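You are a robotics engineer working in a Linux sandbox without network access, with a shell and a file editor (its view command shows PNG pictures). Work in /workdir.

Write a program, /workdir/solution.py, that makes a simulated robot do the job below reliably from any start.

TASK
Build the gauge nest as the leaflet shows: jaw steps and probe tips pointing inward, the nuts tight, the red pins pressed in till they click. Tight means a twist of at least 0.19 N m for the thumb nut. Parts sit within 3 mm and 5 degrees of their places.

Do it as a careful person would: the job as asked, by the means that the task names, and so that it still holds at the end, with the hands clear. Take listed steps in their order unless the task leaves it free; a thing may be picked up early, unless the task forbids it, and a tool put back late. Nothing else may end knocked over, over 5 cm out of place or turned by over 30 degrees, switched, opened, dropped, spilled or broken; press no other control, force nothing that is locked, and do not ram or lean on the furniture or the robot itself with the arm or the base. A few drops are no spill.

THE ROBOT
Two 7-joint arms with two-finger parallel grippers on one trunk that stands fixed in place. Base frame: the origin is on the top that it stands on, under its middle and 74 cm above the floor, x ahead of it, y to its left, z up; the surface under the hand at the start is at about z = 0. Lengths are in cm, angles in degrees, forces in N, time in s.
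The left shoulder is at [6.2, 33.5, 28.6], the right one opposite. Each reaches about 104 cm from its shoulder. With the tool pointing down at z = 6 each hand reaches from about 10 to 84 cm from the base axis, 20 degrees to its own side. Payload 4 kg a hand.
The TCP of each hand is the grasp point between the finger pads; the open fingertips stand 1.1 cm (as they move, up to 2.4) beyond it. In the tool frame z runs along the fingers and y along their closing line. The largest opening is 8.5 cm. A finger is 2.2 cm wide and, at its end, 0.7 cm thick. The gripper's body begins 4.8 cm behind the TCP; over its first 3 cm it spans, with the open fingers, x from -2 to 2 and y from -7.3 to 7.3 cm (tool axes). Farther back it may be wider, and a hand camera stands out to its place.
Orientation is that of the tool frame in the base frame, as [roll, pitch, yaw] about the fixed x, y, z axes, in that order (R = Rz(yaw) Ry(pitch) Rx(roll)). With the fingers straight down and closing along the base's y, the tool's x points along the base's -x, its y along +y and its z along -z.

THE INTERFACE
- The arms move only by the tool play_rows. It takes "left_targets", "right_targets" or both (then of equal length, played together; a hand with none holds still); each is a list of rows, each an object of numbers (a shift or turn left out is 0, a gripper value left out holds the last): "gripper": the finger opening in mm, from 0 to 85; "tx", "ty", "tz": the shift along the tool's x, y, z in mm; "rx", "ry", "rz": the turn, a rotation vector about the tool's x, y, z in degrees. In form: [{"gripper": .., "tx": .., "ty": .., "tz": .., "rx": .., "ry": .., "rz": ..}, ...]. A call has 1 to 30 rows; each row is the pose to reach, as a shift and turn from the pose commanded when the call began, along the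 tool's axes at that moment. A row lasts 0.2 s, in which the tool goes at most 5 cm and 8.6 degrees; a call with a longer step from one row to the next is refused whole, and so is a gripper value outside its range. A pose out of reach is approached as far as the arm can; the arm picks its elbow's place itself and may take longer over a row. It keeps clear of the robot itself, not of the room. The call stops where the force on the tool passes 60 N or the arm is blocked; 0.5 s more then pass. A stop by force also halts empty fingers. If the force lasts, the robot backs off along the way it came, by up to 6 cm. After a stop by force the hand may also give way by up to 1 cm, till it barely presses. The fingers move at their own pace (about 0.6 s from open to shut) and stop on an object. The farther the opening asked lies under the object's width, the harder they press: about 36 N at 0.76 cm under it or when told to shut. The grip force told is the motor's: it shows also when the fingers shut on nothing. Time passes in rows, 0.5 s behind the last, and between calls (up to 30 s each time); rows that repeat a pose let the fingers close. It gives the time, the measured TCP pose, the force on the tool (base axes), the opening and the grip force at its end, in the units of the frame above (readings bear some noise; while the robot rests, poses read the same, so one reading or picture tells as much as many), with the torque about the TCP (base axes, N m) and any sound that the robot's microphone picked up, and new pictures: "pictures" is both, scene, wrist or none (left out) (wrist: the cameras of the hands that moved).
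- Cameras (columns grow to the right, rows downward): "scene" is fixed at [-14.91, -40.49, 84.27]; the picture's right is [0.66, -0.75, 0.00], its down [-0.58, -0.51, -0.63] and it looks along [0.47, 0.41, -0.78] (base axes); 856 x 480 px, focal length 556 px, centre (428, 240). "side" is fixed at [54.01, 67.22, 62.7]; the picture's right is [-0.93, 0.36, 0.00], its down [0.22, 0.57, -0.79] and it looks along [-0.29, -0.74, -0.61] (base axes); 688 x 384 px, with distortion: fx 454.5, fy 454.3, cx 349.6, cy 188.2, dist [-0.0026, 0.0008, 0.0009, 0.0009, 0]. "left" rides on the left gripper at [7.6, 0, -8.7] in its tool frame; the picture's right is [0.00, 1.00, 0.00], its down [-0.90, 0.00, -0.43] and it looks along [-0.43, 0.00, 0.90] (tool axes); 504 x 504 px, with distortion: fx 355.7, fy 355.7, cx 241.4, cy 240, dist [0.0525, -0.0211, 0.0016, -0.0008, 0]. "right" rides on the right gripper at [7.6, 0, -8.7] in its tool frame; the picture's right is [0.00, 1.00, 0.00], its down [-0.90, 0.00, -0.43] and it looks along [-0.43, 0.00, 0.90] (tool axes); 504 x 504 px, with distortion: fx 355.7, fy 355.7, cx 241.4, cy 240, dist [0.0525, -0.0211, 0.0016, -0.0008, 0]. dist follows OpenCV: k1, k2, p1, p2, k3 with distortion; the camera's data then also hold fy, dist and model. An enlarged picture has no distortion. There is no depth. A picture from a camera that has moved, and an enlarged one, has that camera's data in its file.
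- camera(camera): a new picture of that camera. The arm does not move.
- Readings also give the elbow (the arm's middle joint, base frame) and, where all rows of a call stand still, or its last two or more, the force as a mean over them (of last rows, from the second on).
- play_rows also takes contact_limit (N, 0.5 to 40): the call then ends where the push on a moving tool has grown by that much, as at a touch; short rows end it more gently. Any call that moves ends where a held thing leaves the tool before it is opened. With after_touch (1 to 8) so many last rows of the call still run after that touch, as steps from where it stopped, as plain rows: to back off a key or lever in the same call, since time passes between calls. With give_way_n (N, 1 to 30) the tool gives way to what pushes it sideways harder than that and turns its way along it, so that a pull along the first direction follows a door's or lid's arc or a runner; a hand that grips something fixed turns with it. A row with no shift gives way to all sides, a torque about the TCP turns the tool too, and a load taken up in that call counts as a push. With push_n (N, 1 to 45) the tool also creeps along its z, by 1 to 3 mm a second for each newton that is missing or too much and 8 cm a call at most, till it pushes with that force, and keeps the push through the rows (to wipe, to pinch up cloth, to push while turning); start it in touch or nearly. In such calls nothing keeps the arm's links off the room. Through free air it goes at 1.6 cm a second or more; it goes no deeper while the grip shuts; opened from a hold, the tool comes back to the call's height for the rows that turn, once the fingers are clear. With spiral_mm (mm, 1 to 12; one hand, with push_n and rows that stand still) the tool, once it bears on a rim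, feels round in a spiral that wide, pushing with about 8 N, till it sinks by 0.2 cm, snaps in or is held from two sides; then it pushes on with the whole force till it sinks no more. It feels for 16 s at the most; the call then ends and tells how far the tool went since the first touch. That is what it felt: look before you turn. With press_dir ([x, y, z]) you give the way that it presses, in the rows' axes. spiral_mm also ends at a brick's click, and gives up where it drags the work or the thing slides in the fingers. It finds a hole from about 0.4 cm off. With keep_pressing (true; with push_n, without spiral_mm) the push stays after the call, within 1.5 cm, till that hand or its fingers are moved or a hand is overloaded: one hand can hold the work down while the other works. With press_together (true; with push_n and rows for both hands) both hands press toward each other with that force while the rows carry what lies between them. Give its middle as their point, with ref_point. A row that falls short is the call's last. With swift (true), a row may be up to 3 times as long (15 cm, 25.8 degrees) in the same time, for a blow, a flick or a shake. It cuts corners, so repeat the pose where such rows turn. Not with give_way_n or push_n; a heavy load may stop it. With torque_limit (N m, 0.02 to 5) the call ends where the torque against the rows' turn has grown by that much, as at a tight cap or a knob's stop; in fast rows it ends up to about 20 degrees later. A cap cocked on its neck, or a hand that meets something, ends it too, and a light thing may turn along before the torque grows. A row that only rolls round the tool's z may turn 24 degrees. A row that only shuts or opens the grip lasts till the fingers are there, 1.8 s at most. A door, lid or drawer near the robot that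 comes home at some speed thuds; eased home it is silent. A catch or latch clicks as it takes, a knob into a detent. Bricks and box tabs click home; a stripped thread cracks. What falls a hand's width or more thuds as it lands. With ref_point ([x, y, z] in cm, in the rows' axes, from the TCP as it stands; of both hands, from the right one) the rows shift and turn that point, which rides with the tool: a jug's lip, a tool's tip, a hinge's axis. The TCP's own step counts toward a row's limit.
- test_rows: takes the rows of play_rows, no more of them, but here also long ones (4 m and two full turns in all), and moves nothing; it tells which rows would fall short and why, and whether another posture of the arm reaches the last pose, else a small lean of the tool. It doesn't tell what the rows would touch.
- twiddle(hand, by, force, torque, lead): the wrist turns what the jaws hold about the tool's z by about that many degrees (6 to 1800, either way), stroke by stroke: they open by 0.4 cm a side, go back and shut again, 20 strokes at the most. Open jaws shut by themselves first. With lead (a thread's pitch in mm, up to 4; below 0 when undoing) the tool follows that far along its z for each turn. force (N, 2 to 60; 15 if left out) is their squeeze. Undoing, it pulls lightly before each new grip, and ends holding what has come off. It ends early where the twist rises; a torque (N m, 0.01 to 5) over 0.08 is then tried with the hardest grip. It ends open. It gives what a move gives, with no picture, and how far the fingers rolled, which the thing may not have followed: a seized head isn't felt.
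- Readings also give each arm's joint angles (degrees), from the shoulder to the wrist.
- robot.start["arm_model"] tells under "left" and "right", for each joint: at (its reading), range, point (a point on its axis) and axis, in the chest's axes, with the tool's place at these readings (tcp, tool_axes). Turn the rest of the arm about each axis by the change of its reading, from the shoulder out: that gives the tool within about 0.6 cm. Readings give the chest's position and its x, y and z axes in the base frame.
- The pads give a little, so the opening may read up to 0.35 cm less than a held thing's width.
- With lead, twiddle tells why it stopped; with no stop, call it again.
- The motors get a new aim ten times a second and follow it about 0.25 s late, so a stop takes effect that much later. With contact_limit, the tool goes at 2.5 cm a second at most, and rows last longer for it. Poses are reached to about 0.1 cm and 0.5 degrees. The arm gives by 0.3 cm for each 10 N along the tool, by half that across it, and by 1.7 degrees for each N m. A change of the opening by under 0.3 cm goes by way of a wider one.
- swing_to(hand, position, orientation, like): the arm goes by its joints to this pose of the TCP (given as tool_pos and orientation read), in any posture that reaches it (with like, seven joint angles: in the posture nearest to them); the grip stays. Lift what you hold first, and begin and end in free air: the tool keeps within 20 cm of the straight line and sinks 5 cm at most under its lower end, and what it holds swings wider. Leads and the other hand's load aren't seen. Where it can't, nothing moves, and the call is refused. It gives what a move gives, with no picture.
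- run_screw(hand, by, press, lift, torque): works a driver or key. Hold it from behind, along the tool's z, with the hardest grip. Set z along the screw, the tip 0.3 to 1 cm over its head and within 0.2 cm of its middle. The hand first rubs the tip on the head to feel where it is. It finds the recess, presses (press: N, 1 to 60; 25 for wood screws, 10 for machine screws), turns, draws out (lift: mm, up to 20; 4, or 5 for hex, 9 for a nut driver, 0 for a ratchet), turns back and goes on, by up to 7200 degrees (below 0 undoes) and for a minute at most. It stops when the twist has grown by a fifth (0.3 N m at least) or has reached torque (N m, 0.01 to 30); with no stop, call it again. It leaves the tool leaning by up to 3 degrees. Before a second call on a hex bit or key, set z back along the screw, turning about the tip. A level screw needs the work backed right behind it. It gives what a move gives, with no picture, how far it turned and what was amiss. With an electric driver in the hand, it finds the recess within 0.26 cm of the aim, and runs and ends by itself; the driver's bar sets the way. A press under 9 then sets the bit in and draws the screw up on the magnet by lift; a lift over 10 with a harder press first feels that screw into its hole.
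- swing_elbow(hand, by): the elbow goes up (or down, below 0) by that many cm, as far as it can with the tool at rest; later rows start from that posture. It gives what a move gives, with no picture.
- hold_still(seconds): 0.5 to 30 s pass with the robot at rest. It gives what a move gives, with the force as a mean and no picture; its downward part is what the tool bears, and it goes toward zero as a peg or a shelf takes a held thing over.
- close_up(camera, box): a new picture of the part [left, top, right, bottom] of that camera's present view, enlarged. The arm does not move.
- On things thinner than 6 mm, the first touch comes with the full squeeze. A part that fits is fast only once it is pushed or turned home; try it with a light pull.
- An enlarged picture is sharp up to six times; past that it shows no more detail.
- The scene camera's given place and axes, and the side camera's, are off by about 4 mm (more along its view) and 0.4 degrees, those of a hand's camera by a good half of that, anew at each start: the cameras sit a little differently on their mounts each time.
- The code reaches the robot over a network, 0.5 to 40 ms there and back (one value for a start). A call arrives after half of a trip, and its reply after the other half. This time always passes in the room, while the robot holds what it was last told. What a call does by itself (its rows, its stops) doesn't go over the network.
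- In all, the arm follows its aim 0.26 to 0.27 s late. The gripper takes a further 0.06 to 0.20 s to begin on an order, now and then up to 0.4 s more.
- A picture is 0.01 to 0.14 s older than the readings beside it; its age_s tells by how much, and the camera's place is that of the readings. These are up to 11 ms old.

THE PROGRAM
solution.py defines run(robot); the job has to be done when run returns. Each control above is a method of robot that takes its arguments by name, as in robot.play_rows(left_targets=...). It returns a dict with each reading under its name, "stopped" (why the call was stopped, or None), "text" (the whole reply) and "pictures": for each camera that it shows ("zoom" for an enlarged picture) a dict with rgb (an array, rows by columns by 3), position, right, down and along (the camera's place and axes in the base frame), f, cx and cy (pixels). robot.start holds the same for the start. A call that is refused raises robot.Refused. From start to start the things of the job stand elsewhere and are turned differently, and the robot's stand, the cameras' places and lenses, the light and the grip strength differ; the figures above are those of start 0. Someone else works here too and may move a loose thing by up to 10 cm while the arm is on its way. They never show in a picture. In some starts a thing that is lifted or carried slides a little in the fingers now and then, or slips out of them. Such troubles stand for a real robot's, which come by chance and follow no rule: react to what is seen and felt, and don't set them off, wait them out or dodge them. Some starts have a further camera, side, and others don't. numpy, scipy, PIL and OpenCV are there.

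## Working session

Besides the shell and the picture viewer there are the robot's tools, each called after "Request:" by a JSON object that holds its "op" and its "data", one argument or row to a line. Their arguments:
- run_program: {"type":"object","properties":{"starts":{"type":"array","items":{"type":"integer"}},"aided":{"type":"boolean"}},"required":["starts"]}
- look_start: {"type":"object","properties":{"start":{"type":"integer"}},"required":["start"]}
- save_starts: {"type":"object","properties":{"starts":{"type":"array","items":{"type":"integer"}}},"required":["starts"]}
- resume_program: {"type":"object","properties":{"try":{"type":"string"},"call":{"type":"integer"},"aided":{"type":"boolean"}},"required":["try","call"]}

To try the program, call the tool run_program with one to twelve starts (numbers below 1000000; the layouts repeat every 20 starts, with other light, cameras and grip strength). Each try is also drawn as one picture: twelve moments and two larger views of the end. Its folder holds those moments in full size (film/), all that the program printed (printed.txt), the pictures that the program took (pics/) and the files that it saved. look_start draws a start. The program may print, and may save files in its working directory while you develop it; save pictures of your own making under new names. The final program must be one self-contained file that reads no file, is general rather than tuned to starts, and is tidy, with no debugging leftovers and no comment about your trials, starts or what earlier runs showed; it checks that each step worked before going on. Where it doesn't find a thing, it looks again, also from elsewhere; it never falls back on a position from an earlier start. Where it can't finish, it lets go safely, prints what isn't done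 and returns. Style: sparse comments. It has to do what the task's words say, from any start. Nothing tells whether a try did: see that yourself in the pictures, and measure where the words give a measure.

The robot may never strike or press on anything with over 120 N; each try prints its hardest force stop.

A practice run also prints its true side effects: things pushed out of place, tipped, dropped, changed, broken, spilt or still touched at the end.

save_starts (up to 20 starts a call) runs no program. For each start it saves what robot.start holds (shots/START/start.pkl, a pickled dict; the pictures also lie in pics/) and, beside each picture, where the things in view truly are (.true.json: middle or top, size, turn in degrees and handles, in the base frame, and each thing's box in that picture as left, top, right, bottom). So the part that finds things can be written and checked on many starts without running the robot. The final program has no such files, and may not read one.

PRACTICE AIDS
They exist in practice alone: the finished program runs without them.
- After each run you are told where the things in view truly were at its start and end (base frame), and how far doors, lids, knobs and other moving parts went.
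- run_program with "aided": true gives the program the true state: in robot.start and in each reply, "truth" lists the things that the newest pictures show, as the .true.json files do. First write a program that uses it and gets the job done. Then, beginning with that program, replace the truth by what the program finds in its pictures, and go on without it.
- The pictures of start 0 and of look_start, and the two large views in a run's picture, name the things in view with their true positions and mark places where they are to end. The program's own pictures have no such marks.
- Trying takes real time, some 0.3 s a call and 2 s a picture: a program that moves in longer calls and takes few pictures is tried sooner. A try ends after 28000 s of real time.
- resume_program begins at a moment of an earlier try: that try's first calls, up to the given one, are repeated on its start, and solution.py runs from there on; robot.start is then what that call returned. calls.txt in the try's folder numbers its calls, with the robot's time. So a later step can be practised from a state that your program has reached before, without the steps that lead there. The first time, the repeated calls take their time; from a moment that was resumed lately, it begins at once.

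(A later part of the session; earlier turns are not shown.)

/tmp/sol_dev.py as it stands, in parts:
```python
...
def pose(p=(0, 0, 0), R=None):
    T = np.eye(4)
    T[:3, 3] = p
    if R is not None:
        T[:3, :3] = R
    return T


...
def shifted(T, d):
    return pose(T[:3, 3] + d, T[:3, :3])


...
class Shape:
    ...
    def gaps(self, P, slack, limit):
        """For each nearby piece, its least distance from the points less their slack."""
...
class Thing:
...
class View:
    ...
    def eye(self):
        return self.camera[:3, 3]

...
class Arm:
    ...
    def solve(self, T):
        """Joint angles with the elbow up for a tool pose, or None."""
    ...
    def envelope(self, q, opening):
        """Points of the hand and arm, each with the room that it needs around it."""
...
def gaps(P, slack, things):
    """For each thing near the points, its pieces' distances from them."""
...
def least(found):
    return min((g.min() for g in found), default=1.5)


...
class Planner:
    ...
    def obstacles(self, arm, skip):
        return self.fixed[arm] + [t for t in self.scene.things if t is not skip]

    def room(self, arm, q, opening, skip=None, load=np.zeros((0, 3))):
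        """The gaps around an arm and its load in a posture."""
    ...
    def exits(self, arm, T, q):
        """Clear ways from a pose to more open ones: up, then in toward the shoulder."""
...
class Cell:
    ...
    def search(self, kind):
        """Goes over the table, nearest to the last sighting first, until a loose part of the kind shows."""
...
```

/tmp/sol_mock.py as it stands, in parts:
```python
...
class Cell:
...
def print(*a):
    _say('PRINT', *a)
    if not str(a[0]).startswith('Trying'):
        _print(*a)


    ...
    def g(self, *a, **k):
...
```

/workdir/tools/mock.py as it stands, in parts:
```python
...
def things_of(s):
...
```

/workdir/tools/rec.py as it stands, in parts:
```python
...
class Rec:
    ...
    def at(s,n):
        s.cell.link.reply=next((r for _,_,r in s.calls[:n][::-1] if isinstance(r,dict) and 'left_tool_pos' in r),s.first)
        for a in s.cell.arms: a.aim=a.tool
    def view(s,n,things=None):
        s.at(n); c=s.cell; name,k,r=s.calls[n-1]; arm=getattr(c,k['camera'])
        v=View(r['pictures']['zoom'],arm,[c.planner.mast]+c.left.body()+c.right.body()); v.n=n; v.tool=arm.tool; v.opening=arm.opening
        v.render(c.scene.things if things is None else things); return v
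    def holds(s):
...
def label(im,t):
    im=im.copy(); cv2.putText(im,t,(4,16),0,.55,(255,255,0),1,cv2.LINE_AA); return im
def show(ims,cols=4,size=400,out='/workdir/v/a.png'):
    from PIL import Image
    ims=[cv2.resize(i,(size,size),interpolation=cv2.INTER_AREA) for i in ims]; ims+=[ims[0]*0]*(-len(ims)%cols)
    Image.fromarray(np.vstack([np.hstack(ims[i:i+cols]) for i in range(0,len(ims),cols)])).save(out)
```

```bash
cd /workdir; cat src/x_dev.py tools/mock.py tools/rec.py tools/ctx.py tools/dev.py tools/sub.py tools/mk.py tools/t4.py
```

```text
# ================================================================ development only
import pickle, time, traceback
DEV = dict(skip_tighten=False, stop_after=None, overlay=True)
_log, _calls, _views = [], [], []
_state = dict(t=0.0, depth=0, cpu=time.process_time())


def _r(v, n=2):
    return str((np.round(np.asarray(v, float), n) + 0.0).tolist()).replace(' ', '')


def _say(*a):
    line = '%6.1f #%d ' % (_state['t'], len(_calls)) + '  ' * _state['depth'] + ' '.join(str(x) for x in a)
    _log.append(line)
    if _state.get('echo'):
        _print(line)


_print = print


def print(*a):
    _say('PRINT', *a)
    if not str(a[0]).startswith('Trying'):
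        _print(*a)


def _desc(x):
    if isinstance(x, Thing):
        att = rest_of(x.kind, x.T)[0] if x.kind in RESTS else 0
        d = x.T[:3, 2 if x.kind in ROUND else 0]
        return f'{x.kind}{_r(x.middle)}' + (f'a{att}' if att else '') + (f'h{heading(d):.0f}e{90 - angle_between(d, Z):.0f}' if d[2] < .999 else '') + f's{x.score:.2f}'
    if isinstance(x, Arm):
        return x.name
    if isinstance(x, Grasp):
        return f'G({x.arm.name} {_desc(x.tool)} w{x.width} o{x.opening:.1f})'
    if isinstance(x, Seat):
        return f'{x.kind}{x.index}'
    if isinstance(x, np.ndarray) and x.shape == (4, 4):
        return f'P{_r(x[:3, 3])}y{heading(x[:3, 1]):.0f}t{angle_between(x[:3, 2], -Z):.0f}'
    if isinstance(x, np.ndarray):
        return str(_r(x))
    if isinstance(x, (list, tuple)):
        return '[' + ' '.join(_desc(y) for y in x[:6]) + ']'
    if isinstance(x, View):
        return f'V{getattr(x, "n", "?")}'
    if isinstance(x, (float, np.floating)):
        return '%.2f' % x
    return str(x)


def _trace(cls, name, after=None, enter=True):
    if not hasattr(cls, name):
        return
    f = getattr(cls, name)

    def g(self, *a, **k):
        c = time.process_time()
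        if enter:
            _say(name, *[_desc(x) for x in a])
        _state['depth'] += 1
        try:
            out = f(self, *a, **k)
        except Trouble as e:
            if not getattr(e, 'told', 0):
                e.told = 1
                _say('!! TROUBLE', e)
            raise
        finally:
            _state['depth'] -= 1
        extra = after(self, out, *a) if after else ''
        if out is not None or extra or not enter:
            _say('<-', name, *([] if enter else [_desc(x) for x in a[:1]]), _desc(out), extra, 'cpu%.1f' % (time.process_time() - c))
        return out
    setattr(cls, name, g)


class _Spy:
    def __init__(self, robot):
        self.robot, self.start, self.Refused = robot, robot.start, robot.Refused
        self.first = {k: v for k, v in robot.start.items() if k != 'pictures'}

    def __getattr__(self, name):
        def call(**k):
            try:
                r = getattr(self.robot, name)(**k)
            except self.Refused as e:
                _calls.append((name, k, str(e)))
                _say('REFUSED', name, e)
                raise
            _calls.append((name, k, r))
            _state['t'] = r.get('t', _state['t'])
            if name != 'close_up':
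                h = k.get('hand') or ('left' if 'left_targets' in k else 'right')
                opts = {a: b for a, b in k.items() if a in ('contact_limit', 'push_n', 'spiral_mm', 'by', 'torque')}
                rows = k.get(h + '_targets')
                notes = [l for l in r['text'].split('\n') if not l.startswith(('t:', 'left_', 'right_', 'chest', 'picture', 'left joints', 'right joints'))]
                _say('.', name, h, len(rows) if rows else '', opts or '', _r(r[h + '_tool_pos']), 'F', _r(r[h + '_wrist_force'], 1),
                     'w', r[h + '_gripper_width'], ' | '.join(notes)[:400])
            return r
        return call


_look = Cell.look


def _look2(self, arm, *a, **k):
    v = _look(self, arm, *a, **k)
    v.n = len(_calls)
    _say('look', arm.name, 'V%d' % v.n, 'f%.0f' % v.f)
    return v


Cell.look = _look2
_things = lambda sc: '; '.join(_desc(t) for t in sc.things if t.seat is None)
for _n in ('go', 'visit', 'search', 'move', 'pick', 'deliver', 'set_down', 'insert', 'release', 'tighten', 'confirm',
           'withdraw', 'press', 'free', 'verify'):
    _trace(Cell, _n)
_trace(Cell, 'survey', lambda c, o: _things(c.scene))
_trace(Cell, 'calibrate', lambda c, o, arm, *a: f'mount {_r(arm.mount[:3, 3])} {_r(rotvec(arm.mount[:3, :3]))} nest {_desc(arm.nest)} {heading(arm.nest[:3, 0]):.2f}')
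_trace(Cell, 'measure_hold', lambda c, o, arm: f'hold {_r(arm.hold[:3, 3], 3)} z{_r(arm.hold[:3, 2], 3)} x{_r(arm.hold[:3, 0], 3)} s{arm.held.score:.2f}', False)
_trace(Planner, 'grasp', None, False)
_trace(Scene, 'examine', None, False)
_trace(Planner, 'shove', None, False)
_trace(Scene, 'height_in_seat', None, False)
_trace(Scene, 'add', None, False)
_trace(Scene, 'forget', None, False)
if DEV['skip_tighten']:
    Cell.tighten = lambda self, arm, nut: arm
_run = run


def run(robot):
    spy = _Spy(robot)
    try:
        _run(spy)
    except Exception:
        if not _state.get('offline'):
            print(traceback.format_exc()[-1500:])
            _say(traceback.format_exc())
        else:
            raise
    finally:
        if not _state.get('offline'):
            _print('troubles:', dict(collections.Counter(l.split('TROUBLE ')[1][:40] for l in _log if 'TROUBLE' in l)))
            _say('cpu total %.0f' % (time.process_time() - _state['cpu']))
            open('log.txt', 'w').write('\n'.join(_log) + '\n')
            pickle.dump((spy.first, _calls), open('calls.pkl', 'wb'))
"""Kinematic dry run of the planner with true places."""
import sys; sys.path[:0]=['/workdir/tools']
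from dev import *
import numpy as np, json
src=build()+open('/workdir/src/x_dev.py').read()
open('/tmp/sol_mock.py','w').write(src); sys.path.insert(0,'/tmp'); import sol_mock as S
from sol_mock import *
PL={}
def plate_of(s):
    return json.load(open('/workdir/tools/plates.json'))[str(s%20)]
def things_of(s):
    out=[]
    for t in truth(s):
        k=t['name'].split()[-1]; c=np.array(t['centre'],float); R=rot(Z,t['yaw'])
        if k=='leaflet': T=pose(c,R)@pose([0,-9.65,-13.3])
        elif k=='probe': R=rot(Z,t['yaw']+180)@rot(Y,90); T=pose(c,R)
        elif k=='jaw': T=resting(k,rot(Z,t['yaw']+180),c,0)
        elif k=='pin' and t['tilt']>5: T=resting(k,R@align(RESTS['pin'][1 if t['tilt']<115 else 2],Z),c,0)
        else: T=resting(k,R,c,0)
        out.append(Thing(k,T))
    return out
class Fake:
    class Refused(Exception): pass
    def __init__(s,n): s.start=pickle.load(open(f'/workdir/shots/{n}/start.pkl','rb')); s.r=dict(s.start); s.r['text']=''; s.r.pop('pictures')
    def put(s,h,T,q=None):
        a=s.cell.left if h=='left' else s.cell.right
        if q is None: q=a.solve(T)
        s.r=dict(s.r); s.r[h+'_tool_pos']=T[:3,3].tolist(); s.r[h+'_orientation']=Rotation.from_matrix(T[:3,:3]).as_euler('xyz',True).tolist()
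        if q is not None: s.r['t']+=.8+abs(np.array(s.r[h+'_joint angles'])-q).max()/25; s.r[h+'_joint angles']=list(q)
        return s.r
    def swing_to(s,hand,position,orientation,like): return s.put(hand,pose(position,Rotation.from_euler('xyz',orientation,True).as_matrix()),np.array(like))
    def twiddle(s,**k): return dict(s.r,text='rose to the torque')
    def play_rows(s,**k):
        h='left' if 'left_targets' in k else 'right'; a=s.cell.left if h=='left' else s.cell.right; r=k[h+'_targets'][-1]
        if 'gripper' in r: s.r=dict(s.r); s.r[h+'_gripper_width']=max(r['gripper']/10,s.want if r['gripper']==0 else 0)
        if 'push_n' in k: return dict(s.r,text='snap')
        v=np.array([r.get(n,0) for n in('tx','ty','tz','rx','ry','rz')],float)
        if k.get('contact_limit')==6 and a.held and k[h+'_targets'][0].get('tz',0)<2: v[:3]*=1-2.5/max(norm(v[:3]),2.5)
        return s.put(h,a.aim@nudge(np.r_[v[:3]/10,np.radians(v[3:])]))
def dry(n,echo=False,edit=None):
    f=Fake(n); S._log.clear(); S._state['echo']=echo; c=Cell(S._Spy(f)); f.cell=c
    p=plate_of(n); sc=c.scene
    def lay(views):
        sc.plate=Thing('plate',pose([p[0],p[1],0],rot(Z,p[2]))); sc.things=[sc.plate]+things_of(n); sc.leaflet=sc.of_kind('leaflet')[0]; edit and edit(sc); sc.table=np.array([[-38,-64],[38,-64],[38,64],[-38,64]],float)+p[:2]; return True
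    class V:
        def __init__(s,arm): s.arm=arm
        def render(s,t): pass
        def judge(s,*a): return 1,1,1
    sc.lay_out=lay; sc.update=lambda v,*a:None; sc.examine=lambda *a:True; sc.follow=lambda *a:True
    c.look=lambda arm,*a,**k:V(arm); S.fit=lambda thing,T,*a,**k:T
    sc.place_leaflet=lambda v:None; sc.height_in_seat=lambda *a:0.
    pk=c.pick
    def pick(part,g): f.want=g.width; return pk(part,g)
    c.pick=pick
    t=time.process_time()
    try: c.build(); c.withdraw()
    except (Trouble,Defeat) as e: S._print('FATAL',e)
    L=S._log
    S._print(n,'open',len(c.undone()),'free',sum(' free ' in l and 'TROU' not in l for l in L),'picks',sum(' pick ' in l and '<-' not in l for l in L),'troubles',sum('TROUBLE' in l for l in L),'sim %.0f cpu %.0f'%(f.r['t'],time.process_time()-t),flush=True)
    open(f'/tmp/mock{n}.txt','w').write('\n'.join(L))
if __name__=='__main__':
    for n in sys.argv[1:]: dry(int(n))
"""Views and states of a recorded run."""
import sys,re,ast; sys.path[:0]=['/workdir/tools']
from dev import *
import numpy as np, cv2
S=module(); globals().update({k:v for k,v in vars(S).items() if not k.startswith('__')})
class Rec:
    def __init__(s,run):
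        s.run=run; s.first,s.calls=pickle.load(open(f'/workdir/runs/{run}/calls.pkl','rb')); s.log=open(f'/workdir/runs/{run}/log.txt').read().split('\n')
        s.cell=c=Cell(types.SimpleNamespace(start=s.first))
        for l in s.log:
            m=re.search(r'calibrate.*mount (\S+) (\S+) nest P(\[.*?\])\S* (\S+)',l)
            if m:
                arm=c.right if c.right.nest is None else c.left
                arm.mount=nudge(np.r_[eval(m[1]),np.radians(eval(m[2]))]); arm.nest=pose(eval(m[3]),rot(Z,float(m[4])))
        c.scene.plate=Thing('plate',c.left.nest); c.scene.things=[c.scene.plate]
        c.scene.table=np.array([[-38,-64],[38,-64],[38,64],[-38,64]],float)+c.left.nest[:2,3]
        for i,(n,k,r) in enumerate(s.calls):
            if n=='close_up' and getattr(c,k['camera']).mat is None: s.view(i+1)
    def at(s,n):
        s.cell.link.reply=next((r for _,_,r in s.calls[:n][::-1] if isinstance(r,dict) and 'left_tool_pos' in r),s.first)
        for a in s.cell.arms: a.aim=a.tool
    def view(s,n,things=None):
        s.at(n); c=s.cell; name,k,r=s.calls[n-1]; arm=getattr(c,k['camera'])
        v=View(r['pictures']['zoom'],arm,[c.planner.mast]+c.left.body()+c.right.body()); v.n=n; v.tool=arm.tool; v.opening=arm.opening
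        v.render(c.scene.things if things is None else things); return v
    def holds(s):
        out=[];kind=None
        for l in s.log:
            m=re.search(r' pick (\w+)\[',l)
            if m: kind=m[1]
            m=re.search(r'#(\d+) .*measure_hold \w+ \w+ hold (\S+) z(\S+) x(\S+) s(\S+)',l)
            if m:
                z=unit(eval(m[3])); x=unit(eval(m[4])); x=unit(x-z*(x@z)); out.append((int(m[1]),kind,pose(eval(m[2]),np.c_[x,np.cross(z,x),z]),float(m[5])))
        return out
def label(im,t):
    im=im.copy(); cv2.putText(im,t,(4,16),0,.55,(255,255,0),1,cv2.LINE_AA); return im
def show(ims,cols=4,size=400,out='/workdir/v/a.png'):
    from PIL import Image
    ims=[cv2.resize(i,(size,size),interpolation=cv2.INTER_AREA) for i in ims]; ims+=[ims[0]*0]*(-len(ims)%cols)
    Image.fromarray(np.vstack([np.hstack(ims[i:i+cols]) for i in range(0,len(ims),cols)])).save(out)
import sys,re
run,pat=sys.argv[1:3]; b,a,n=[int(x) for x in (sys.argv[3:6]+['3','3','1'][len(sys.argv)-3:])]
skip=int(sys.argv[6]) if len(sys.argv)>6 else 0
L=open(f'/workdir/runs/{run}/log.txt').read().split('\n')
def short(l):
    l=re.sub(r' +',' ',l).replace('play_rows','pr').replace("'contact_limit'",'cl').replace('the force on the tool changed by as much as was asked','touch').replace("; the commanded pose now lies on the row's line, as far along as the tool got",'')
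    return re.sub(r' cpu\d\.\d','',l)[:210]
hits=[i for i,l in enumerate(L) if re.search(pat,l)][skip:skip+n]
for i in hits:
    for l in L[max(0,i-b):i+a+1]: print(short(l))
    if a+b: print('--')
import sys,glob,pickle,time,types
sys.path[:0]=['/workdir/tools']
from lm import sheet,load
from truth import truth
def build(upto='z'):
    return ''.join(open(f).read() for f in sorted(glob.glob('/workdir/src/[a-w]_*.py')) if f.split('/')[-1][0]<=upto)
def module(upto='z'):
    open('/tmp/sol_dev.py','w').write(build(upto))
    sys.path.insert(0,'/tmp'); import sol_dev; return sol_dev
def overlay(S,view,things,gamma=.7,k=1):
    import numpy as np, cv2
    im=(255*(view.rgb/255.)**gamma).astype(np.uint8).copy()
    if k!=1: im=cv2.resize(im,None,fx=k,fy=k,interpolation=cv2.INTER_CUBIC)
    for t in things:
        W,n,_=view.edges(t,t.T)
        for u in (view.project(W)+.5)*k-.5: im[int(round(u[1])),int(round(u[0]))]=(255,0,255)
    return im
def compare(S,things,s):
    import numpy as np
    out=[];left=[t for t in things if t.kind not in('plate',)]
    for t in truth(s):
        k=t['name'].split()[-1]; c=np.array(t['centre'])
        mid=lambda o:(S.apply(o.T,[0,9.65,13.3]) if k=='leaflet' else S.apply(o.T,S.apply(S.inv(o.T),o.middle)))
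        m=sorted([o for o in left if o.kind==k],key=lambda o:S.norm(mid(o)-c))
        if not m or S.norm(mid(m[0])-c)>2.5: out.append(f'MISS {k}{c.tolist()}'); continue
        o=m[0]; left.remove(o); e=mid(o)-c; note=''
        if k=='jaw' and (abs(S.wrap(S.heading(o.T[:3,0])-t['yaw']-180))>4 or o.T[2,2]<.99): note=f' yaw{S.wrap(S.heading(o.T[:3,0])-t["yaw"]-180):.0f} up{o.T[2,2]:.2f}'
        if k=='probe' and abs(S.wrap(S.heading(o.T[:3,2])-t['yaw']-180))>5: note=f' yaw{S.wrap(S.heading(o.T[:3,2])-t["yaw"]-180):.0f}'
        if k in('pin','nut','cone') and abs(S.angle_between(o.T[:3,2],S.Z)-t['tilt'])>5: note=f' tilt{S.angle_between(o.T[:3,2],S.Z):.0f}/{t["tilt"]}'
        if S.norm(e)>(1.5 if k=='leaflet' else .45) or note: out.append(f'{k}{c.tolist()} e{np.round(e,1).tolist()}{note} s{o.score:.2f} n{len(o.views)}')
    out+=[f'EXTRA {o.kind}{np.round(o.middle,1).tolist()} s{o.score:.2f}' for o in left]
    return out
def sub(f,a,b,n=1):
    f=f if '/' in f else __import__('glob').glob(f'/workdir/src/{f}_*.py')[0]
    s=open(f).read(); assert a in s,(f,a); open(f,'w').write(s.replace(a,b) if n==0 else s.replace(a,b,n))
def between(f,a,b,new):
    f=f if '/' in f else __import__('glob').glob(f'/workdir/src/{f}_*.py')[0]
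    s=open(f).read(); i=s.index(a); j=s.index(b,i) if b else len(s); open(f,'w').write(s[:i]+new+s[j:])
import sys,re; sys.path[:0]=['/workdir/tools']
from dev import build
src=build()
if 'final' not in sys.argv:
    dev=open('/workdir/src/x_dev.py').read()
    if 'skip' in sys.argv: dev=dev.replace('skip_tighten=False','skip_tighten=True')
    src+=dev
open('/workdir/solution.py','w').write(src); compile(src,'s','exec'); print(len(src.split('\n')),'lines')
import sys; sys.path[:0]=['/workdir/tools']
from dev import *
S=module('e'); globals().update({k:v for k,v in vars(S).items() if not k.startswith('__')})
def go(s):
    L=pickle.load(open(f'/workdir/runs/009_start{s}/log.pkl','rb'))
    link=types.SimpleNamespace(reply=L[0]['state']); arms={h:Arm(link,h) for h in('left','right')}; V=[]
    t0=time.time()
    for p in L:
        link.reply=p['state']; V.append(View(p,arms[p['cam']],[Thing('robot',np.eye(4),mast_shape())]+[x for a in arms.values() for x in a.body()]))
    sc=Scene(); ok=sc.lay_out(V); t1=time.time()
    for h in('left','right'):
        T=fit(sc.plate,sc.plate.T,[v for v in V if v.arm is arms[h]],(1,1,.005,.01,.01,3) if h=='left' else [.005]*6,(.6,.4,.25,.15,.1),arm=arms[h]); sc.plate.T=T
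    for v in V: sc.update(v)
    print(s,ok,np.r_[sc.table.min(0),sc.table.max(0)],np.round(sc.plate.T[:2,3],2),round(heading(sc.plate.T[:3,0]),1),'t %.1f %.1f'%(t1-t0,time.time()-t1),'min %.2f'%min(t.score for t in sc.things if t.kind in COUNT),compare(S,sc.things,s),flush=True)
    return sc,V
if __name__=='__main__':
  for s in sys.argv[1:]: sc,V=go(int(s))
  sheet([overlay(S,v,[t for t in sc.things if v in t.views or t.kind not in COUNT]) for v in V],'/workdir/v/a.png',4)
```

View /workdir/start0/pics/000_scene.png

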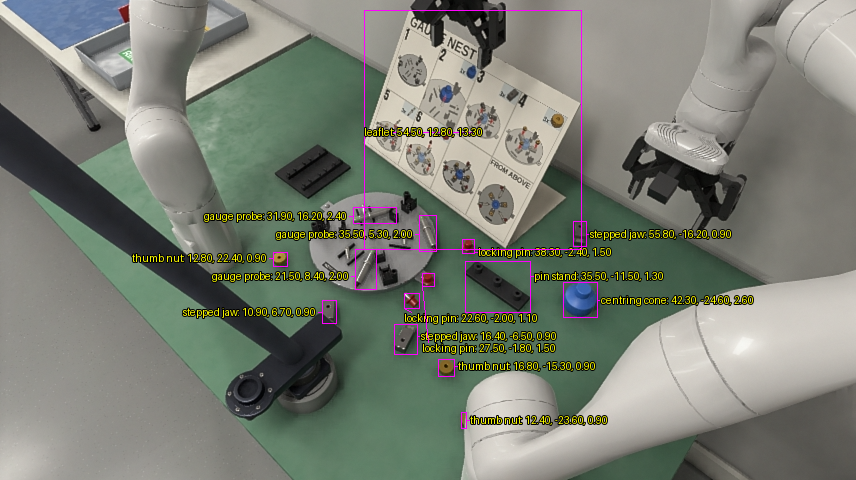

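```bash
cd /workdir; ls runs/013_start9 | head; python tools/ctx.py 013_start9 ' (move|free|search) |TROUBLE|<- grasp' 0 0 200 | cut -c1-170 | tail -70
```

```text
calls.pkl
calls.txt
film
film.png
log.txt
pics
printed.txt
solution.py
1167.5 #592 <- grasp jaw[44.12,-41.05,0.77]a1h-29e-2s0.60 G(right P[44.43,-40.66,2.83]y151t2 w4.76 o6.3)
1175.2 #596 <- grasp jaw[44.92,-40.02,-0.82]a1h-31e1s0.77 None
1175.2 #596 free jaw[44.92,-40.02,-0.82]a1h-31e1s0.77 [jaw1]
1178.4 #600 <- grasp jaw[43.99,-41.25,0.98]a1h-30e0s0.70 G(right P[44.1,-41.09,2.91]y150t0 w4.76 o6.3)
1182.1 #601 <- grasp jaw[43.99,-41.25,0.98]a1h-30e0s0.70 G(right P[44.1,-41.09,2.91]y150t0 w4.76 o6.3)
1182.1 #601 move jaw[43.99,-41.25,0.98]a1h-30e0s0.70 [jaw1] G(right P[44.1,-41.09,2.91]y150t0 w4.76 o6.3)
1186.0 #604 <- grasp jaw[43.99,-41.25,0.98]a1h-30e0s0.61 G(right P[44.3,-40.74,2.91]y150t0 w4.76 o6.3)
1207.9 #619 <- grasp jaw[44.0,-41.27,0.98]a1h-30e0s0.50 G(right P[43.58,-42.04,2.92]y150t35 w4.76 o6.3)
1207.9 #619 move jaw[44.0,-41.27,0.98]a1h-30e0s0.50 [jaw1] G(right P[43.58,-42.04,2.92]y150t35 w4.76 o6.3)
1221.5 #622 <- grasp jaw[44.0,-41.45,0.98]a1h-30e-0s0.42 G(right P[44.48,-40.66,2.88]y-30t12 w4.76 o6.3)
1234.8 #625 <- grasp jaw[44.0,-41.45,0.98]a1h-30e-0s0.90 G(right P[44.48,-40.67,2.88]y-30t12 w4.76 o6.3)
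1258.7 #640 <- grasp jaw[44.0,-41.27,0.98]a1h-30e0s0.64 G(right P[43.37,-42.4,2.64]y150t35 w4.76 o6.3) cpu11.0
1258.7 #640 move jaw[44.0,-41.27,0.98]a1h-30e0s0.64 [jaw1] G(right P[43.37,-42.4,2.64]y150t35 w4.76 o6.3)
1275.2 #643 search jaw
1281.2 #646 <- grasp jaw[44.09,-41.3,0.97]a1h-30e0s0.90 G(right P[43.47,-42.43,2.62]y150t35 w4.76 o6.3)
1281.2 #646 move jaw[44.09,-41.3,0.97]a1h-30e0s0.90 [jaw1] G(right P[43.47,-42.43,2.62]y150t35 w4.76 o6.3)
1295.0 #649 <- grasp jaw[44.08,-41.29,1.05]a1h-30e-0s0.41 G(right P[43.67,-42.06,2.59]y150t35 w4.76 o6.3)
1310.3 #654 <- grasp jaw[44.08,-41.29,1.05]a1h-30e-0s0.41 G(right P[43.67,-42.06,2.59]y150t35 w4.76 o6.3)
1310.3 #654 move jaw[44.08,-41.29,1.05]a1h-30e-0s0.41 [jaw1] G(right P[43.67,-42.06,2.59]y150t35 w4.76 o6.3)
1319.5 #657 <- grasp jaw[44.12,-41.21,0.98]a1h-30e-0s0.40 G(right P[43.49,-42.33,2.64]y150t35 w4.76 o6.3) cpu10.3
1336.0 #662 <- grasp jaw[44.12,-41.21,0.98]a1h-30e-0s0.40 G(right P[43.7,-41.98,2.52]y150t35 w4.76 o6.3)
1336.0 #662 move jaw[44.12,-41.21,0.98]a1h-30e-0s0.40 [jaw1] G(right P[43.7,-41.98,2.52]y150t35 w4.76 o6.3)
1346.7 #664 <- grasp jaw[41.24,19.04,0.93]a3h-48e0s0.74 G(left P[41.55,19.3,3.07]y132t0 w4.76 o6.3)
1346.7 #664 move jaw[41.24,19.04,0.93]a3h-48e0s0.74 [jaw1] G(left P[41.55,19.3,3.07]y132t0 w4.76 o6.3)
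1369.7 #668 search jaw
1493.3 #721 <- grasp jaw[44.12,-41.28,0.99]a1h-30e0s0.88 G(right P[43.7,-42.05,2.94]y150t35 w4.76 o6.3)
1493.3 #721 move jaw[44.12,-41.28,0.99]a1h-30e0s0.88 [jaw1] G(right P[43.7,-42.05,2.94]y150t35 w4.76 o6.3)
1505.5 #724 <- grasp jaw[44.11,-41.22,0.98]a1h-30e-0s0.45 G(right P[43.48,-42.34,2.64]y150t35 w4.76 o6.3) cpu10.4
1521.9 #729 <- grasp jaw[44.11,-41.22,0.98]a1h-30e-0s0.45 G(right P[43.68,-41.99,2.52]y150t35 w4.76 o6.3)
1521.9 #729 move jaw[44.11,-41.22,0.98]a1h-30e-0s0.45 [jaw1] G(right P[43.68,-41.99,2.52]y150t35 w4.76 o6.3)
1532.5 #732 <- grasp jaw[44.14,-41.21,0.98]a1h-30e-0s0.42 G(right P[43.71,-41.98,2.52]y150t35 w4.76 o6.3)
1547.8 #737 <- grasp jaw[44.14,-41.21,0.98]a1h-30e-0s0.42 G(right P[43.71,-41.98,2.52]y150t35 w4.76 o6.3)
1547.8 #737 move jaw[44.14,-41.21,0.98]a1h-30e-0s0.42 [jaw1] G(right P[43.71,-41.98,2.52]y150t35 w4.76 o6.3)
1556.4 #740 <- grasp jaw[44.13,-41.21,0.98]a1h-30e-0s0.40 G(right P[43.7,-41.98,2.52]y150t35 w4.76 o6.3)
1572.4 #745 free jaw[44.13,-41.21,0.98]a1h-30e-0s0.40 [jaw1]
1594.1 #758 <- grasp jaw[48.97,-42.13,0.95]a1h-14e-1s0.89 G(right P[48.48,-42.13,3.27]y-104t3 w1.8 o3.3)
1594.1 #758 move jaw[48.97,-42.13,0.95]a1h-14e-1s0.89 [jaw1] G(right P[48.48,-42.13,3.27]y-104t3 w1.8 o3.3)
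1600.1 #761 <- grasp jaw[48.58,-42.03,0.08]a1h-14e-8s0.88 None
1600.1 #761 <- grasp jaw[48.58,-42.03,0.08]a1h-14e-8s0.88 None
1600.1 #761 free jaw[48.58,-42.03,0.08]a1h-14e-8s0.88 [jaw1]
1630.3 #773 <- grasp jaw[53.33,-41.21,1.1]a1h-38e-0s0.86 G(right P[53.69,-40.8,3.11]y142t0 w4.76 o6.3)
1630.3 #773 move jaw[53.33,-41.21,1.1]a1h-38e-0s0.86 [jaw1] G(right P[53.69,-40.8,3.11]y142t0 w4.76 o6.3)
1634.3 #776 <- grasp jaw[53.47,-41.14,1.14]a1h-40e5s0.75 G(right P[53.41,-40.95,3.21]y140t13 w4.76 o6.3)
1644.0 #780 free jaw[53.47,-41.14,1.14]a1h-40e5s0.75 [jaw1]
1665.3 #793 <- grasp jaw[53.24,-36.86,1.0]a1h0e0s0.72 G(right P[53.26,-36.27,2.94]y-180t0 w4.76 o6.3)
1665.3 #793 move jaw[53.24,-36.86,1.0]a1h0e0s0.72 [jaw1] G(right P[53.26,-36.27,2.94]y-180t0 w4.76 o6.3)
1670.7 #796 <- grasp jaw[53.31,-36.53,0.78]a1h-1e6s0.75 G(right P[53.07,-36.48,3.19]y179t13 w4.76 o6.3)
1692.3 #810 <- grasp jaw[50.0,-37.0,0.98]a1h0e0s0.51 G(right P[49.52,-37.0,3.29]y-90t0 w1.8 o3.3)
1692.3 #810 move jaw[50.0,-37.0,0.98]a1h0e0s0.51 [jaw1] G(right P[49.52,-37.0,3.29]y-90t0 w1.8 o3.3)
1702.1 #813 <- grasp jaw[49.59,-37.16,-0.12]a1h1e-10s0.90 None
1702.1 #813 <- grasp jaw[49.59,-37.16,-0.12]a1h1e-10s0.90 None
1702.1 #813 free jaw[49.59,-37.16,-0.12]a1h1e-10s0.90 [jaw1]
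1707.2 #817 <- grasp jaw[50.12,-37.12,0.98]a1h-0e0s0.86 G(right P[49.64,-37.12,3.29]y-90t0 w1.8 o3.3)
1707.2 #817 <- grasp jaw[50.12,-37.12,0.98]a1h-0e0s0.86 G(right P[49.64,-37.12,3.29]y-90t0 w1.8 o3.3)
1707.2 #817 move jaw[50.12,-37.12,0.98]a1h-0e0s0.86 [jaw1] G(right P[49.64,-37.12,3.29]y-90t0 w1.8 o3.3)
1714.5 #820 <- grasp jaw[50.09,-37.14,0.9]a1h-0e0s0.84 G(right P[49.61,-37.09,3.21]y-90t1 w1.8 o3.3)
1734.2 #834 <- grasp jaw[50.0,-37.0,0.98]a1h0e0s0.77 G(right P[50.02,-36.4,2.91]y0t0 w4.76 o6.3)
1734.2 #834 move jaw[50.0,-37.0,0.98]a1h0e0s0.77 [jaw1] G(right P[50.02,-36.4,2.91]y0t0 w4.76 o6.3)
1744.7 #838 <- grasp jaw[50.01,-36.94,0.98]a1h-0e-0s0.79 G(right P[50.03,-36.74,2.91]y-0t0 w4.76 o6.3)
1766.1 #853 <- grasp jaw[50.0,-37.0,0.98]a1h0e0s0.55 G(right P[50.02,-38.13,2.71]y0t45 w4.76 o6.3) cpu11.9
1766.1 #853 move jaw[50.0,-37.0,0.98]a1h0e0s0.55 [jaw1] G(right P[50.02,-38.13,2.71]y0t45 w4.76 o6.3)
1781.1 #856 <- grasp jaw[50.05,-36.85,0.98]a1h-1e-0s0.78 G(right P[50.06,-37.98,2.71]y-1t45 w4.76 o6.3) cpu10.7
1800.4 #864 !! TROUBLE swing_to was refused: it found no way there; nothing moved
1820.1 #872 <- grasp jaw[50.0,-37.0,1.31]h180e-0s0.71 G(right P[50.48,-37.0,3.66]y-90t0 w1.98 o3.5)
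1820.1 #872 move jaw[50.0,-37.0,1.31]h180e-0s0.71 [jaw1] G(right P[50.48,-37.0,3.66]y-90t0 w1.98 o3.5)
1823.3 #875 <- grasp jaw[50.08,-36.86,0.9]h180e-0s0.82 G(right P[50.56,-36.87,3.26]y-90t0 w1.98 o3.5)
1851.4 #892 <- grasp nut[27.73,-21.71,0.86]s0.88 G(left P[27.73,-21.71,2.99]y-124t0 w2.42 o3.9)
1851.4 #892 move nut[27.73,-21.71,0.86]s0.88 [nut0 nut1 nut2] G(left P[27.73,-21.71,2.99]y-124t0 w2.42 o3.9)
1863.2 #896 <- grasp nut[27.66,-21.75,0.86]s0.82 G(left P[27.66,-21.75,2.99]y-139t0 w2.42 o3.9)
2074.8 #922 <- grasp nut[17.39,-10.66,0.86]s0.75 G(left P[17.39,-10.66,2.99]y142t0 w2.42 o3.9)
```

```bash
cd /workdir; export OMP_NUM_THREADS=1 OPENBLAS_NUM_THREADS=1; grep -n "height_in_seat\|look" runs/013_start7/log.txt | grep -A0 -B1 height_in_seat | grep look | awk '{print $(NF-1)}' | tr '\n' ' '; cat > /tmp/a.py <<'E'
import sys; sys.path[:0]=['/workdir/tools']
from rec import *
r=Rec('013_start7'); r9=Rec('013_start9')
import re
ns=[int(m[1]) for l in r.log for m in [re.search(r'look \w+ V(\d+) f(\d+)',l)] if m and int(m[2])<700]
print(ns)
ims=[label(r.view(n).rgb.astype(np.uint8),str(n)) for n in (ns[7],ns[-1],ns[-6])]+[label(r9.view(n).rgb.astype(np.uint8),str(n)) for n in (596,761,813)]
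show(ims,3,500)
E
python /tmp/a.py
```

```text
V53 V73 V118 V181 V202 V211 V245 V254 V277 V286 V309 V343 V367 V390 V413 V434 V437 V439 [5, 7, 9, 12, 14, 16, 18, 20, 22, 24, 27, 29, 31, 33, 35, 56, 76, 98, 100, 121, 123, 125, 127, 129, 131, 133, 135, 139, 141, 143, 145, 147, 149, 151, 153, 155, 157, 161, 185, 214, 227, 257, 259, 289, 293, 300, 312, 316, 325, 329, 336, 346, 350, 354, 360, 370, 393, 416, 437]Traceback (most recent call last):
  File "/tmp/a.py", line 7, in <module>
    ims=[label(r.view(n).rgb.astype(np.uint8),str(n)) for n in (ns[7],ns[-1],ns[-6])]+[label(r9.view(n).rgb.astype(np.uint8),str(n)) for n in (596,761,813)]
                                                                                             ~~~~~~~^^^
  File "/workdir/tools/rec.py", line 23, in view
    s.at(n); c=s.cell; name,k,r=s.calls[n-1]; arm=getattr(c,k['camera'])
                                                            ~^^^^^^^^^^
KeyError: 'camera'
```

View /workdir/v/a.png

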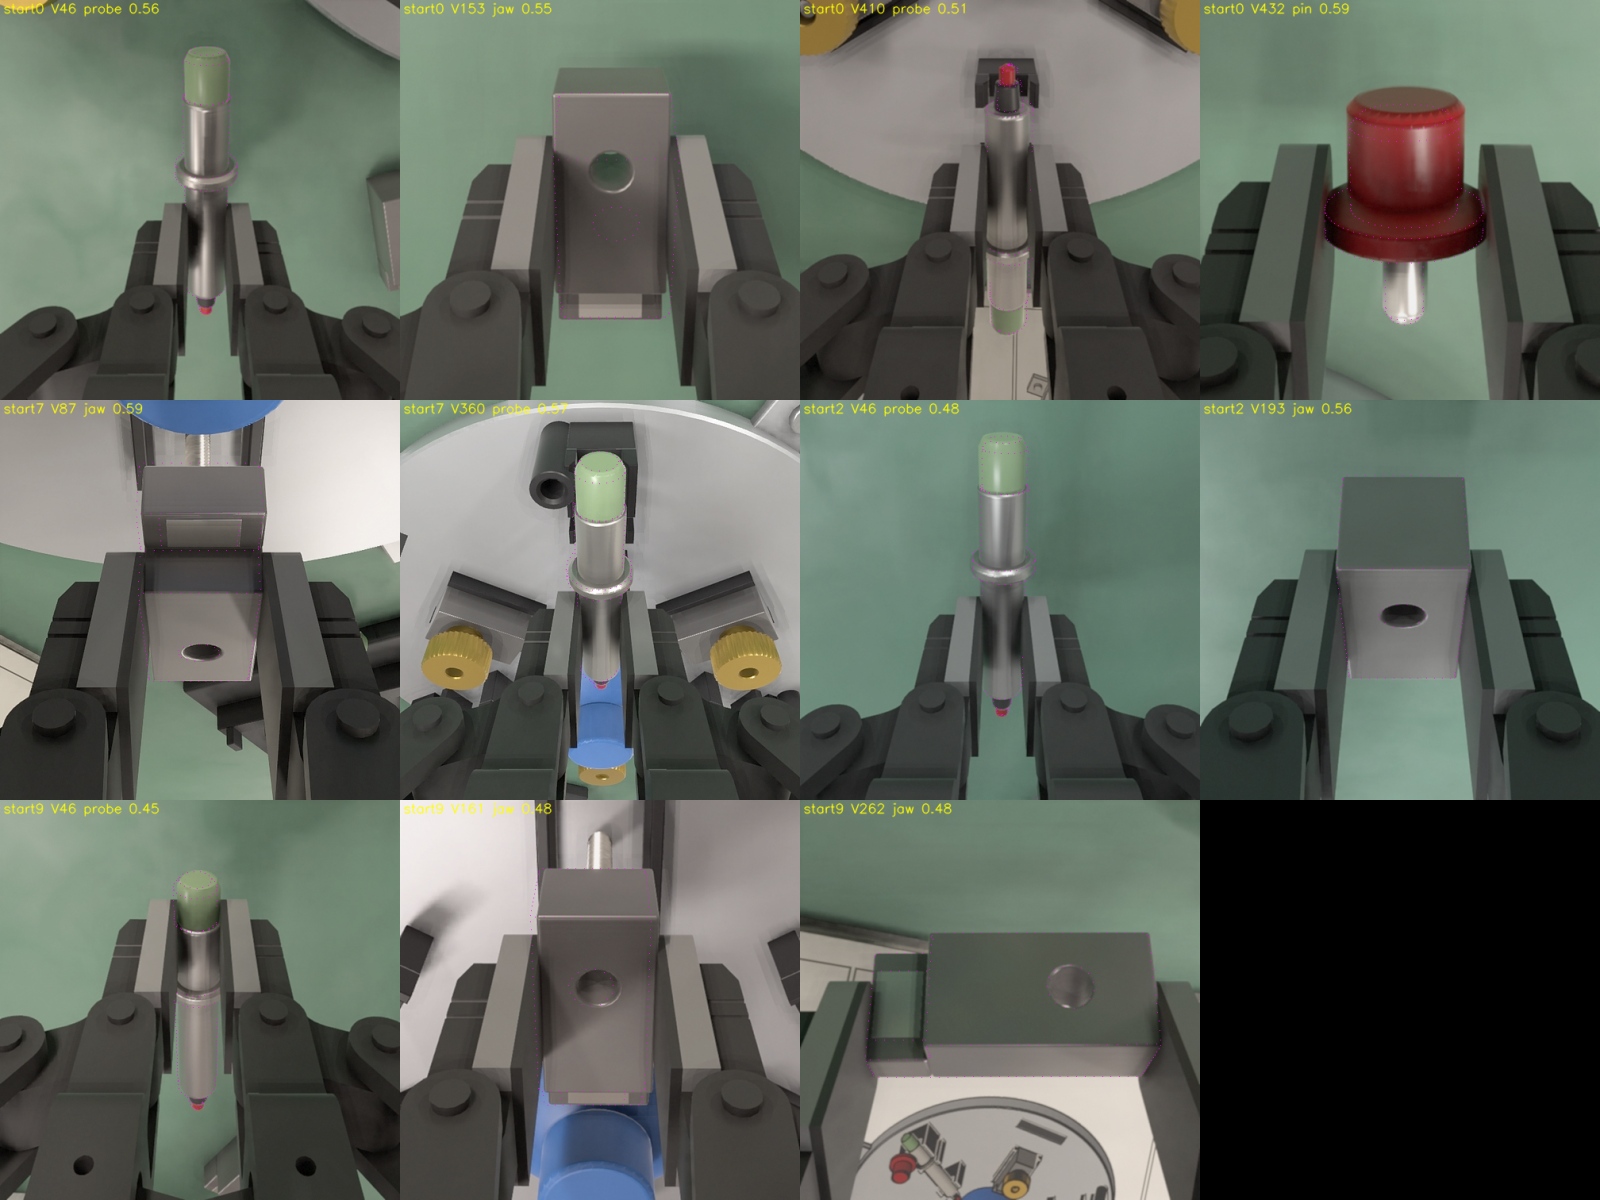

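```bash
cd /workdir; export OMP_NUM_THREADS=1 OPENBLAS_NUM_THREADS=1; cat > /tmp/a.py <<'E'
import sys; sys.path[:0]=['/workdir/tools']
from rec import *
r=Rec('013_start7'); r9=Rec('013_start9')
last=lambda r,n:max(i+1 for i,c in enumerate(r.calls[:n]) if c[0]=='close_up')
ims=[label(r.view(n).rgb.astype(np.uint8),str(n)) for n in (20,437,157)]+[label(r9.view(last(r9,n)).rgb.astype(np.uint8),str(last(r9,n))) for n in (596,761,813)]
show(ims,3,500)
E
python /tmp/a.py
```

```text
(no output)
```

View /workdir/v/a.png

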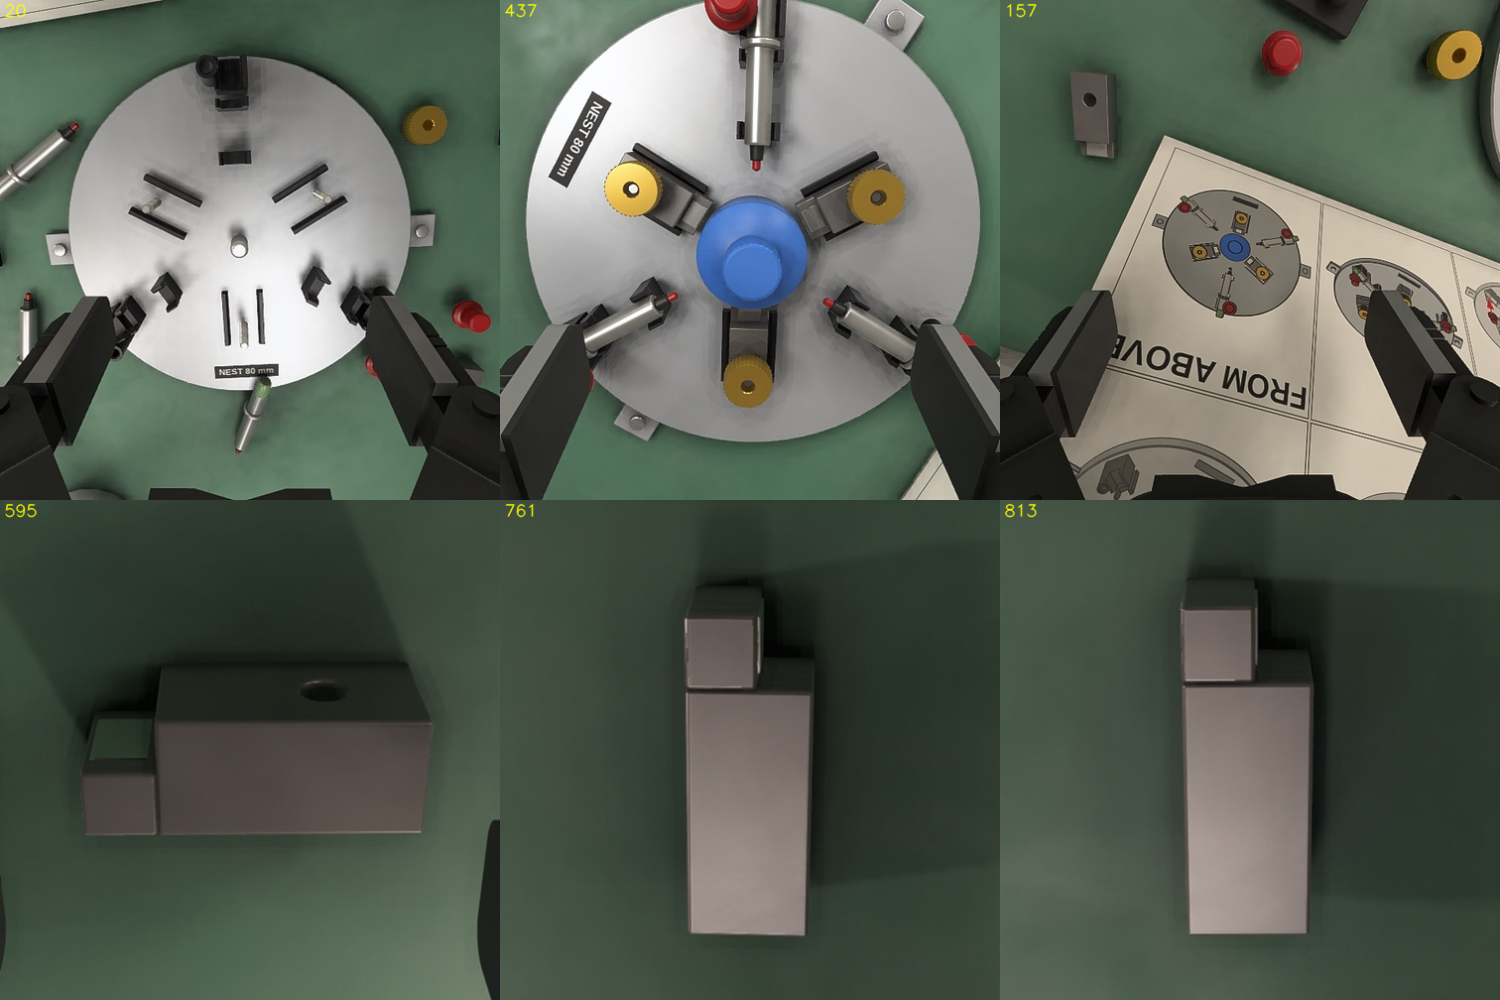

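```bash
cd /workdir; export OMP_NUM_THREADS=1 OPENBLAS_NUM_THREADS=1; python tools/ctx.py 013_start0 'no free way' 6 2 1; grep -h "survey" runs/013_start0/log.txt | tail -1 | cut -c1-200; cat > /tmp/a.py <<'E'
import sys; sys.path[:0]=['/workdir/tools']
from rec import *
import mock
r=Rec('013_start0'); c=r.cell; r.at(151); arm=c.right
th=[Thing(t.kind,t.T) for t in mock.things_of(0)]
c.scene.things+= [t for t in th if t.kind in('leaflet','stand','rest')]
h=[h for h in r.holds() if h[0]>=151][0]
arm.held=Thing('jaw',np.eye(4)); arm.hold=pose([0,0,1.5],np.diag([1,-1,-1.])); arm.width=1.98
p=c.planner
print(arm.joints, arm.solve(arm.aim), arm.aim[:3,3], least(p.room(arm,arm.joints,2)))
for q in (arm.joints,):
    P,s=arm.envelope(q,2)
    for t in p.obstacles(arm,None): print(t.kind,least(gaps(P,s,[t])),end='; ')
print([ (len(w),q.round()) for w,q in p.exits(arm,arm.aim,arm.joints)])
E
python /tmp/a.py 2>&1 | tail -12
```

```text
 300.9 #149 . pr right 1 [55.79,-16.17,3.2] F [-0.5,-0.3,-0.6] w 2.02 
 302.1 #150 . pr right 3 {cl: 14} [55.74,-16.22,4.73] F [-0.2,-0.4,-0.8] w 2.02 
 303.0 #151 . pr right 2 [55.69,-16.26,10.18] F [0.1,-0.3,-1.2] w 2.02 
 303.0 #151 <- pick True
 303.0 #151 deliver right [jaw1]
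 303.0 #151 go right P[22.44,12.92,8.72]y90t12
 303.0 #151 !! TROUBLE no free way for the right arm
 303.0 #151 go right P[22.44,12.92,8.72]y90t12
 303.0 #151 !! TROUBLE no free way for the right arm
--
  87.2 #33 <- survey None plate[27.96,12.98,2.15]h-0e0s0.00; leaflet[54.7,12.72,13.25]h-94e-0s0.00; rest[33.05,36.5,1.25]h90e-0s0.80; nut[12.75,22.42,0.86]s0.80; jaw[10.83,6.67,0.9]h-134e-0s0.57; pin[
[ 19.9  35.2   5.1 100.4 -11.7  33.7  26.4] [ 16.62871406  35.34804975   0.         100.35553908  -6.19388646
  33.03052881  21.43293823] [ 55.69 -16.26  10.18] 0.3757887341619479
robot 32.481406528501864; robot 1.5; robot 1.5; robot 1.5; robot 1.5; plate 1.5; leaflet 0.3757887341619479; stand 1.5; [(0, array([ 20.,  35.,   5., 100., -12.,  34.,  26.]))]
```

```bash
cd /workdir; export OMP_NUM_THREADS=1 OPENBLAS_NUM_THREADS=1; cat >> /tmp/a.py <<'E'
for up in (0,1,2,3,5,7,12,20):
    q=arm.solve(shifted(arm.aim,up*Z)); P,s=arm.envelope(q,2)
    print(up,[round(least(gaps(P,s,[t])),2) for t in p.obstacles(arm,None)], [round(float(g.min()),2) for g in p.room(arm,q,2)])
print(c.scene.table, arm.aim.round(2))
E
python /tmp/a.py 2>&1 | tail -16; grep -h "REFUSED" runs/013*/log.txt | cut -c1-120; python tools/ctx.py 013_start9 'REFUSED' 3 0 6
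```

```text
robot 32.481406528501864; robot 1.5; robot 1.5; robot 1.5; robot 1.5; plate 1.5; leaflet 0.3757887341619479; stand 1.5; [(0, array([ 20.,  35.,   5., 100., -12.,  34.,  26.]))]
0 [np.float64(33.0), 1.5, 1.5, 1.5, 1.5, 1.5, np.float64(0.26), 1.5] [33.0, 0.26, 7.45, 0.38]
1 [np.float64(32.88), 1.5, 1.5, 1.5, 1.5, 1.5, np.float64(0.26), 1.5] [32.88, 0.26, 8.45, 0.38]
2 [np.float64(32.76), 1.5, 1.5, 1.5, 1.5, 1.5, np.float64(0.26), 1.5] [32.76, 0.26, 9.45, 0.38]
3 [np.float64(32.69), 1.5, 1.5, 1.5, 1.5, 1.5, np.float64(1.17), 1.5] [32.69, 1.17, 10.45, 0.38]
5 [np.float64(32.64), 1.5, 1.5, 1.5, 1.5, 1.5, np.float64(1.61), 1.5] [32.64, 1.61, 12.45, 0.38]
7 [np.float64(32.59), 1.5, 1.5, 1.5, 1.5, 1.5, np.float64(1.9), 1.5] [32.59, 1.9, 14.45, 0.38]
12 [np.float64(32.48), 1.5, 1.5, 1.5, 1.5, 1.5, np.float64(5.37), 1.5] [32.48, 5.37, 19.45, 0.38]
20 [np.float64(32.33), 1.5, 1.5, 1.5, 1.5, 1.5, 1.5, 1.5] [32.33, 27.45, 0.38]
[[-10.04 -51.02]
 [ 65.96 -51.02]
 [ 65.96  76.98]
 [-10.04  76.98]] [[  0.82   0.55   0.17  55.69]
 [  0.54  -0.84   0.11 -16.26]
 [  0.21   0.    -0.98  10.18]
 [  0.     0.     0.     1.  ]]
1289.5 #443     REFUSED swing_to it found no way there; nothing moved
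1353.9 #470       REFUSED swing_to it found no way there; nothing moved
1353.9 #471       REFUSED swing_to it found no way there; nothing moved
1353.9 #472       REFUSED swing_to it found no way there; nothing moved
1353.9 #473       REFUSED swing_to it found no way there; nothing moved
1353.9 #474       REFUSED swing_to it found no way there; nothing moved
 554.1 #255       REFUSED swing_to it found no way there; nothing moved
 554.1 #256       REFUSED swing_to it found no way there; nothing moved
 554.1 #257       REFUSED swing_to it found no way there; nothing moved
 554.1 #258       REFUSED swing_to it found no way there; nothing moved
 554.1 #259       REFUSED swing_to it found no way there; nothing moved
 554.1 #260       REFUSED swing_to it found no way there; nothing moved
1800.4 #864       REFUSED swing_to it found no way there; nothing moved
 554.1 #254 <- pick True
 554.1 #254 deliver left [jaw1]
 554.1 #254 go left P[44.35,-15.93,5.37]y-60t55
 554.1 #255 REFUSED swing_to it found no way there; nothing moved
--
 554.1 #255 REFUSED swing_to it found no way there; nothing moved
 554.1 #255 !! TROUBLE swing_to was refused: it found no way there; nothing moved
 554.1 #255 go left P[44.35,-15.93,5.37]y-60t55
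 554.1 #256 REFUSED swing_to it found no way there; nothing moved
--
 554.1 #256 REFUSED swing_to it found no way there; nothing moved
 554.1 #256 !! TROUBLE swing_to was refused: it found no way there; nothing moved
 554.1 #256 go left P[44.11,-14.98,5.37]y-90t55
 554.1 #257 REFUSED swing_to it found no way there; nothing moved
--
 554.1 #257 REFUSED swing_to it found no way there; nothing moved
 554.1 #257 !! TROUBLE swing_to was refused: it found no way there; nothing moved
 554.1 #257 go left P[44.35,-15.93,5.37]y-60t55
 554.1 #258 REFUSED swing_to it found no way there; nothing moved
--
 554.1 #258 REFUSED swing_to it found no way there; nothing moved
 554.1 #258 !! TROUBLE swing_to was refused: it found no way there; nothing moved
 554.1 #258 go left P[44.11,-14.98,5.37]y-90t55
 554.1 #259 REFUSED swing_to it found no way there; nothing moved
--
 554.1 #259 REFUSED swing_to it found no way there; nothing moved
 554.1 #259 !! TROUBLE swing_to was refused: it found no way there; nothing moved
 554.1 #259 go left P[44.35,-15.93,5.37]y-60t55
 554.1 #260 REFUSED swing_to it found no way there; nothing moved
--
```

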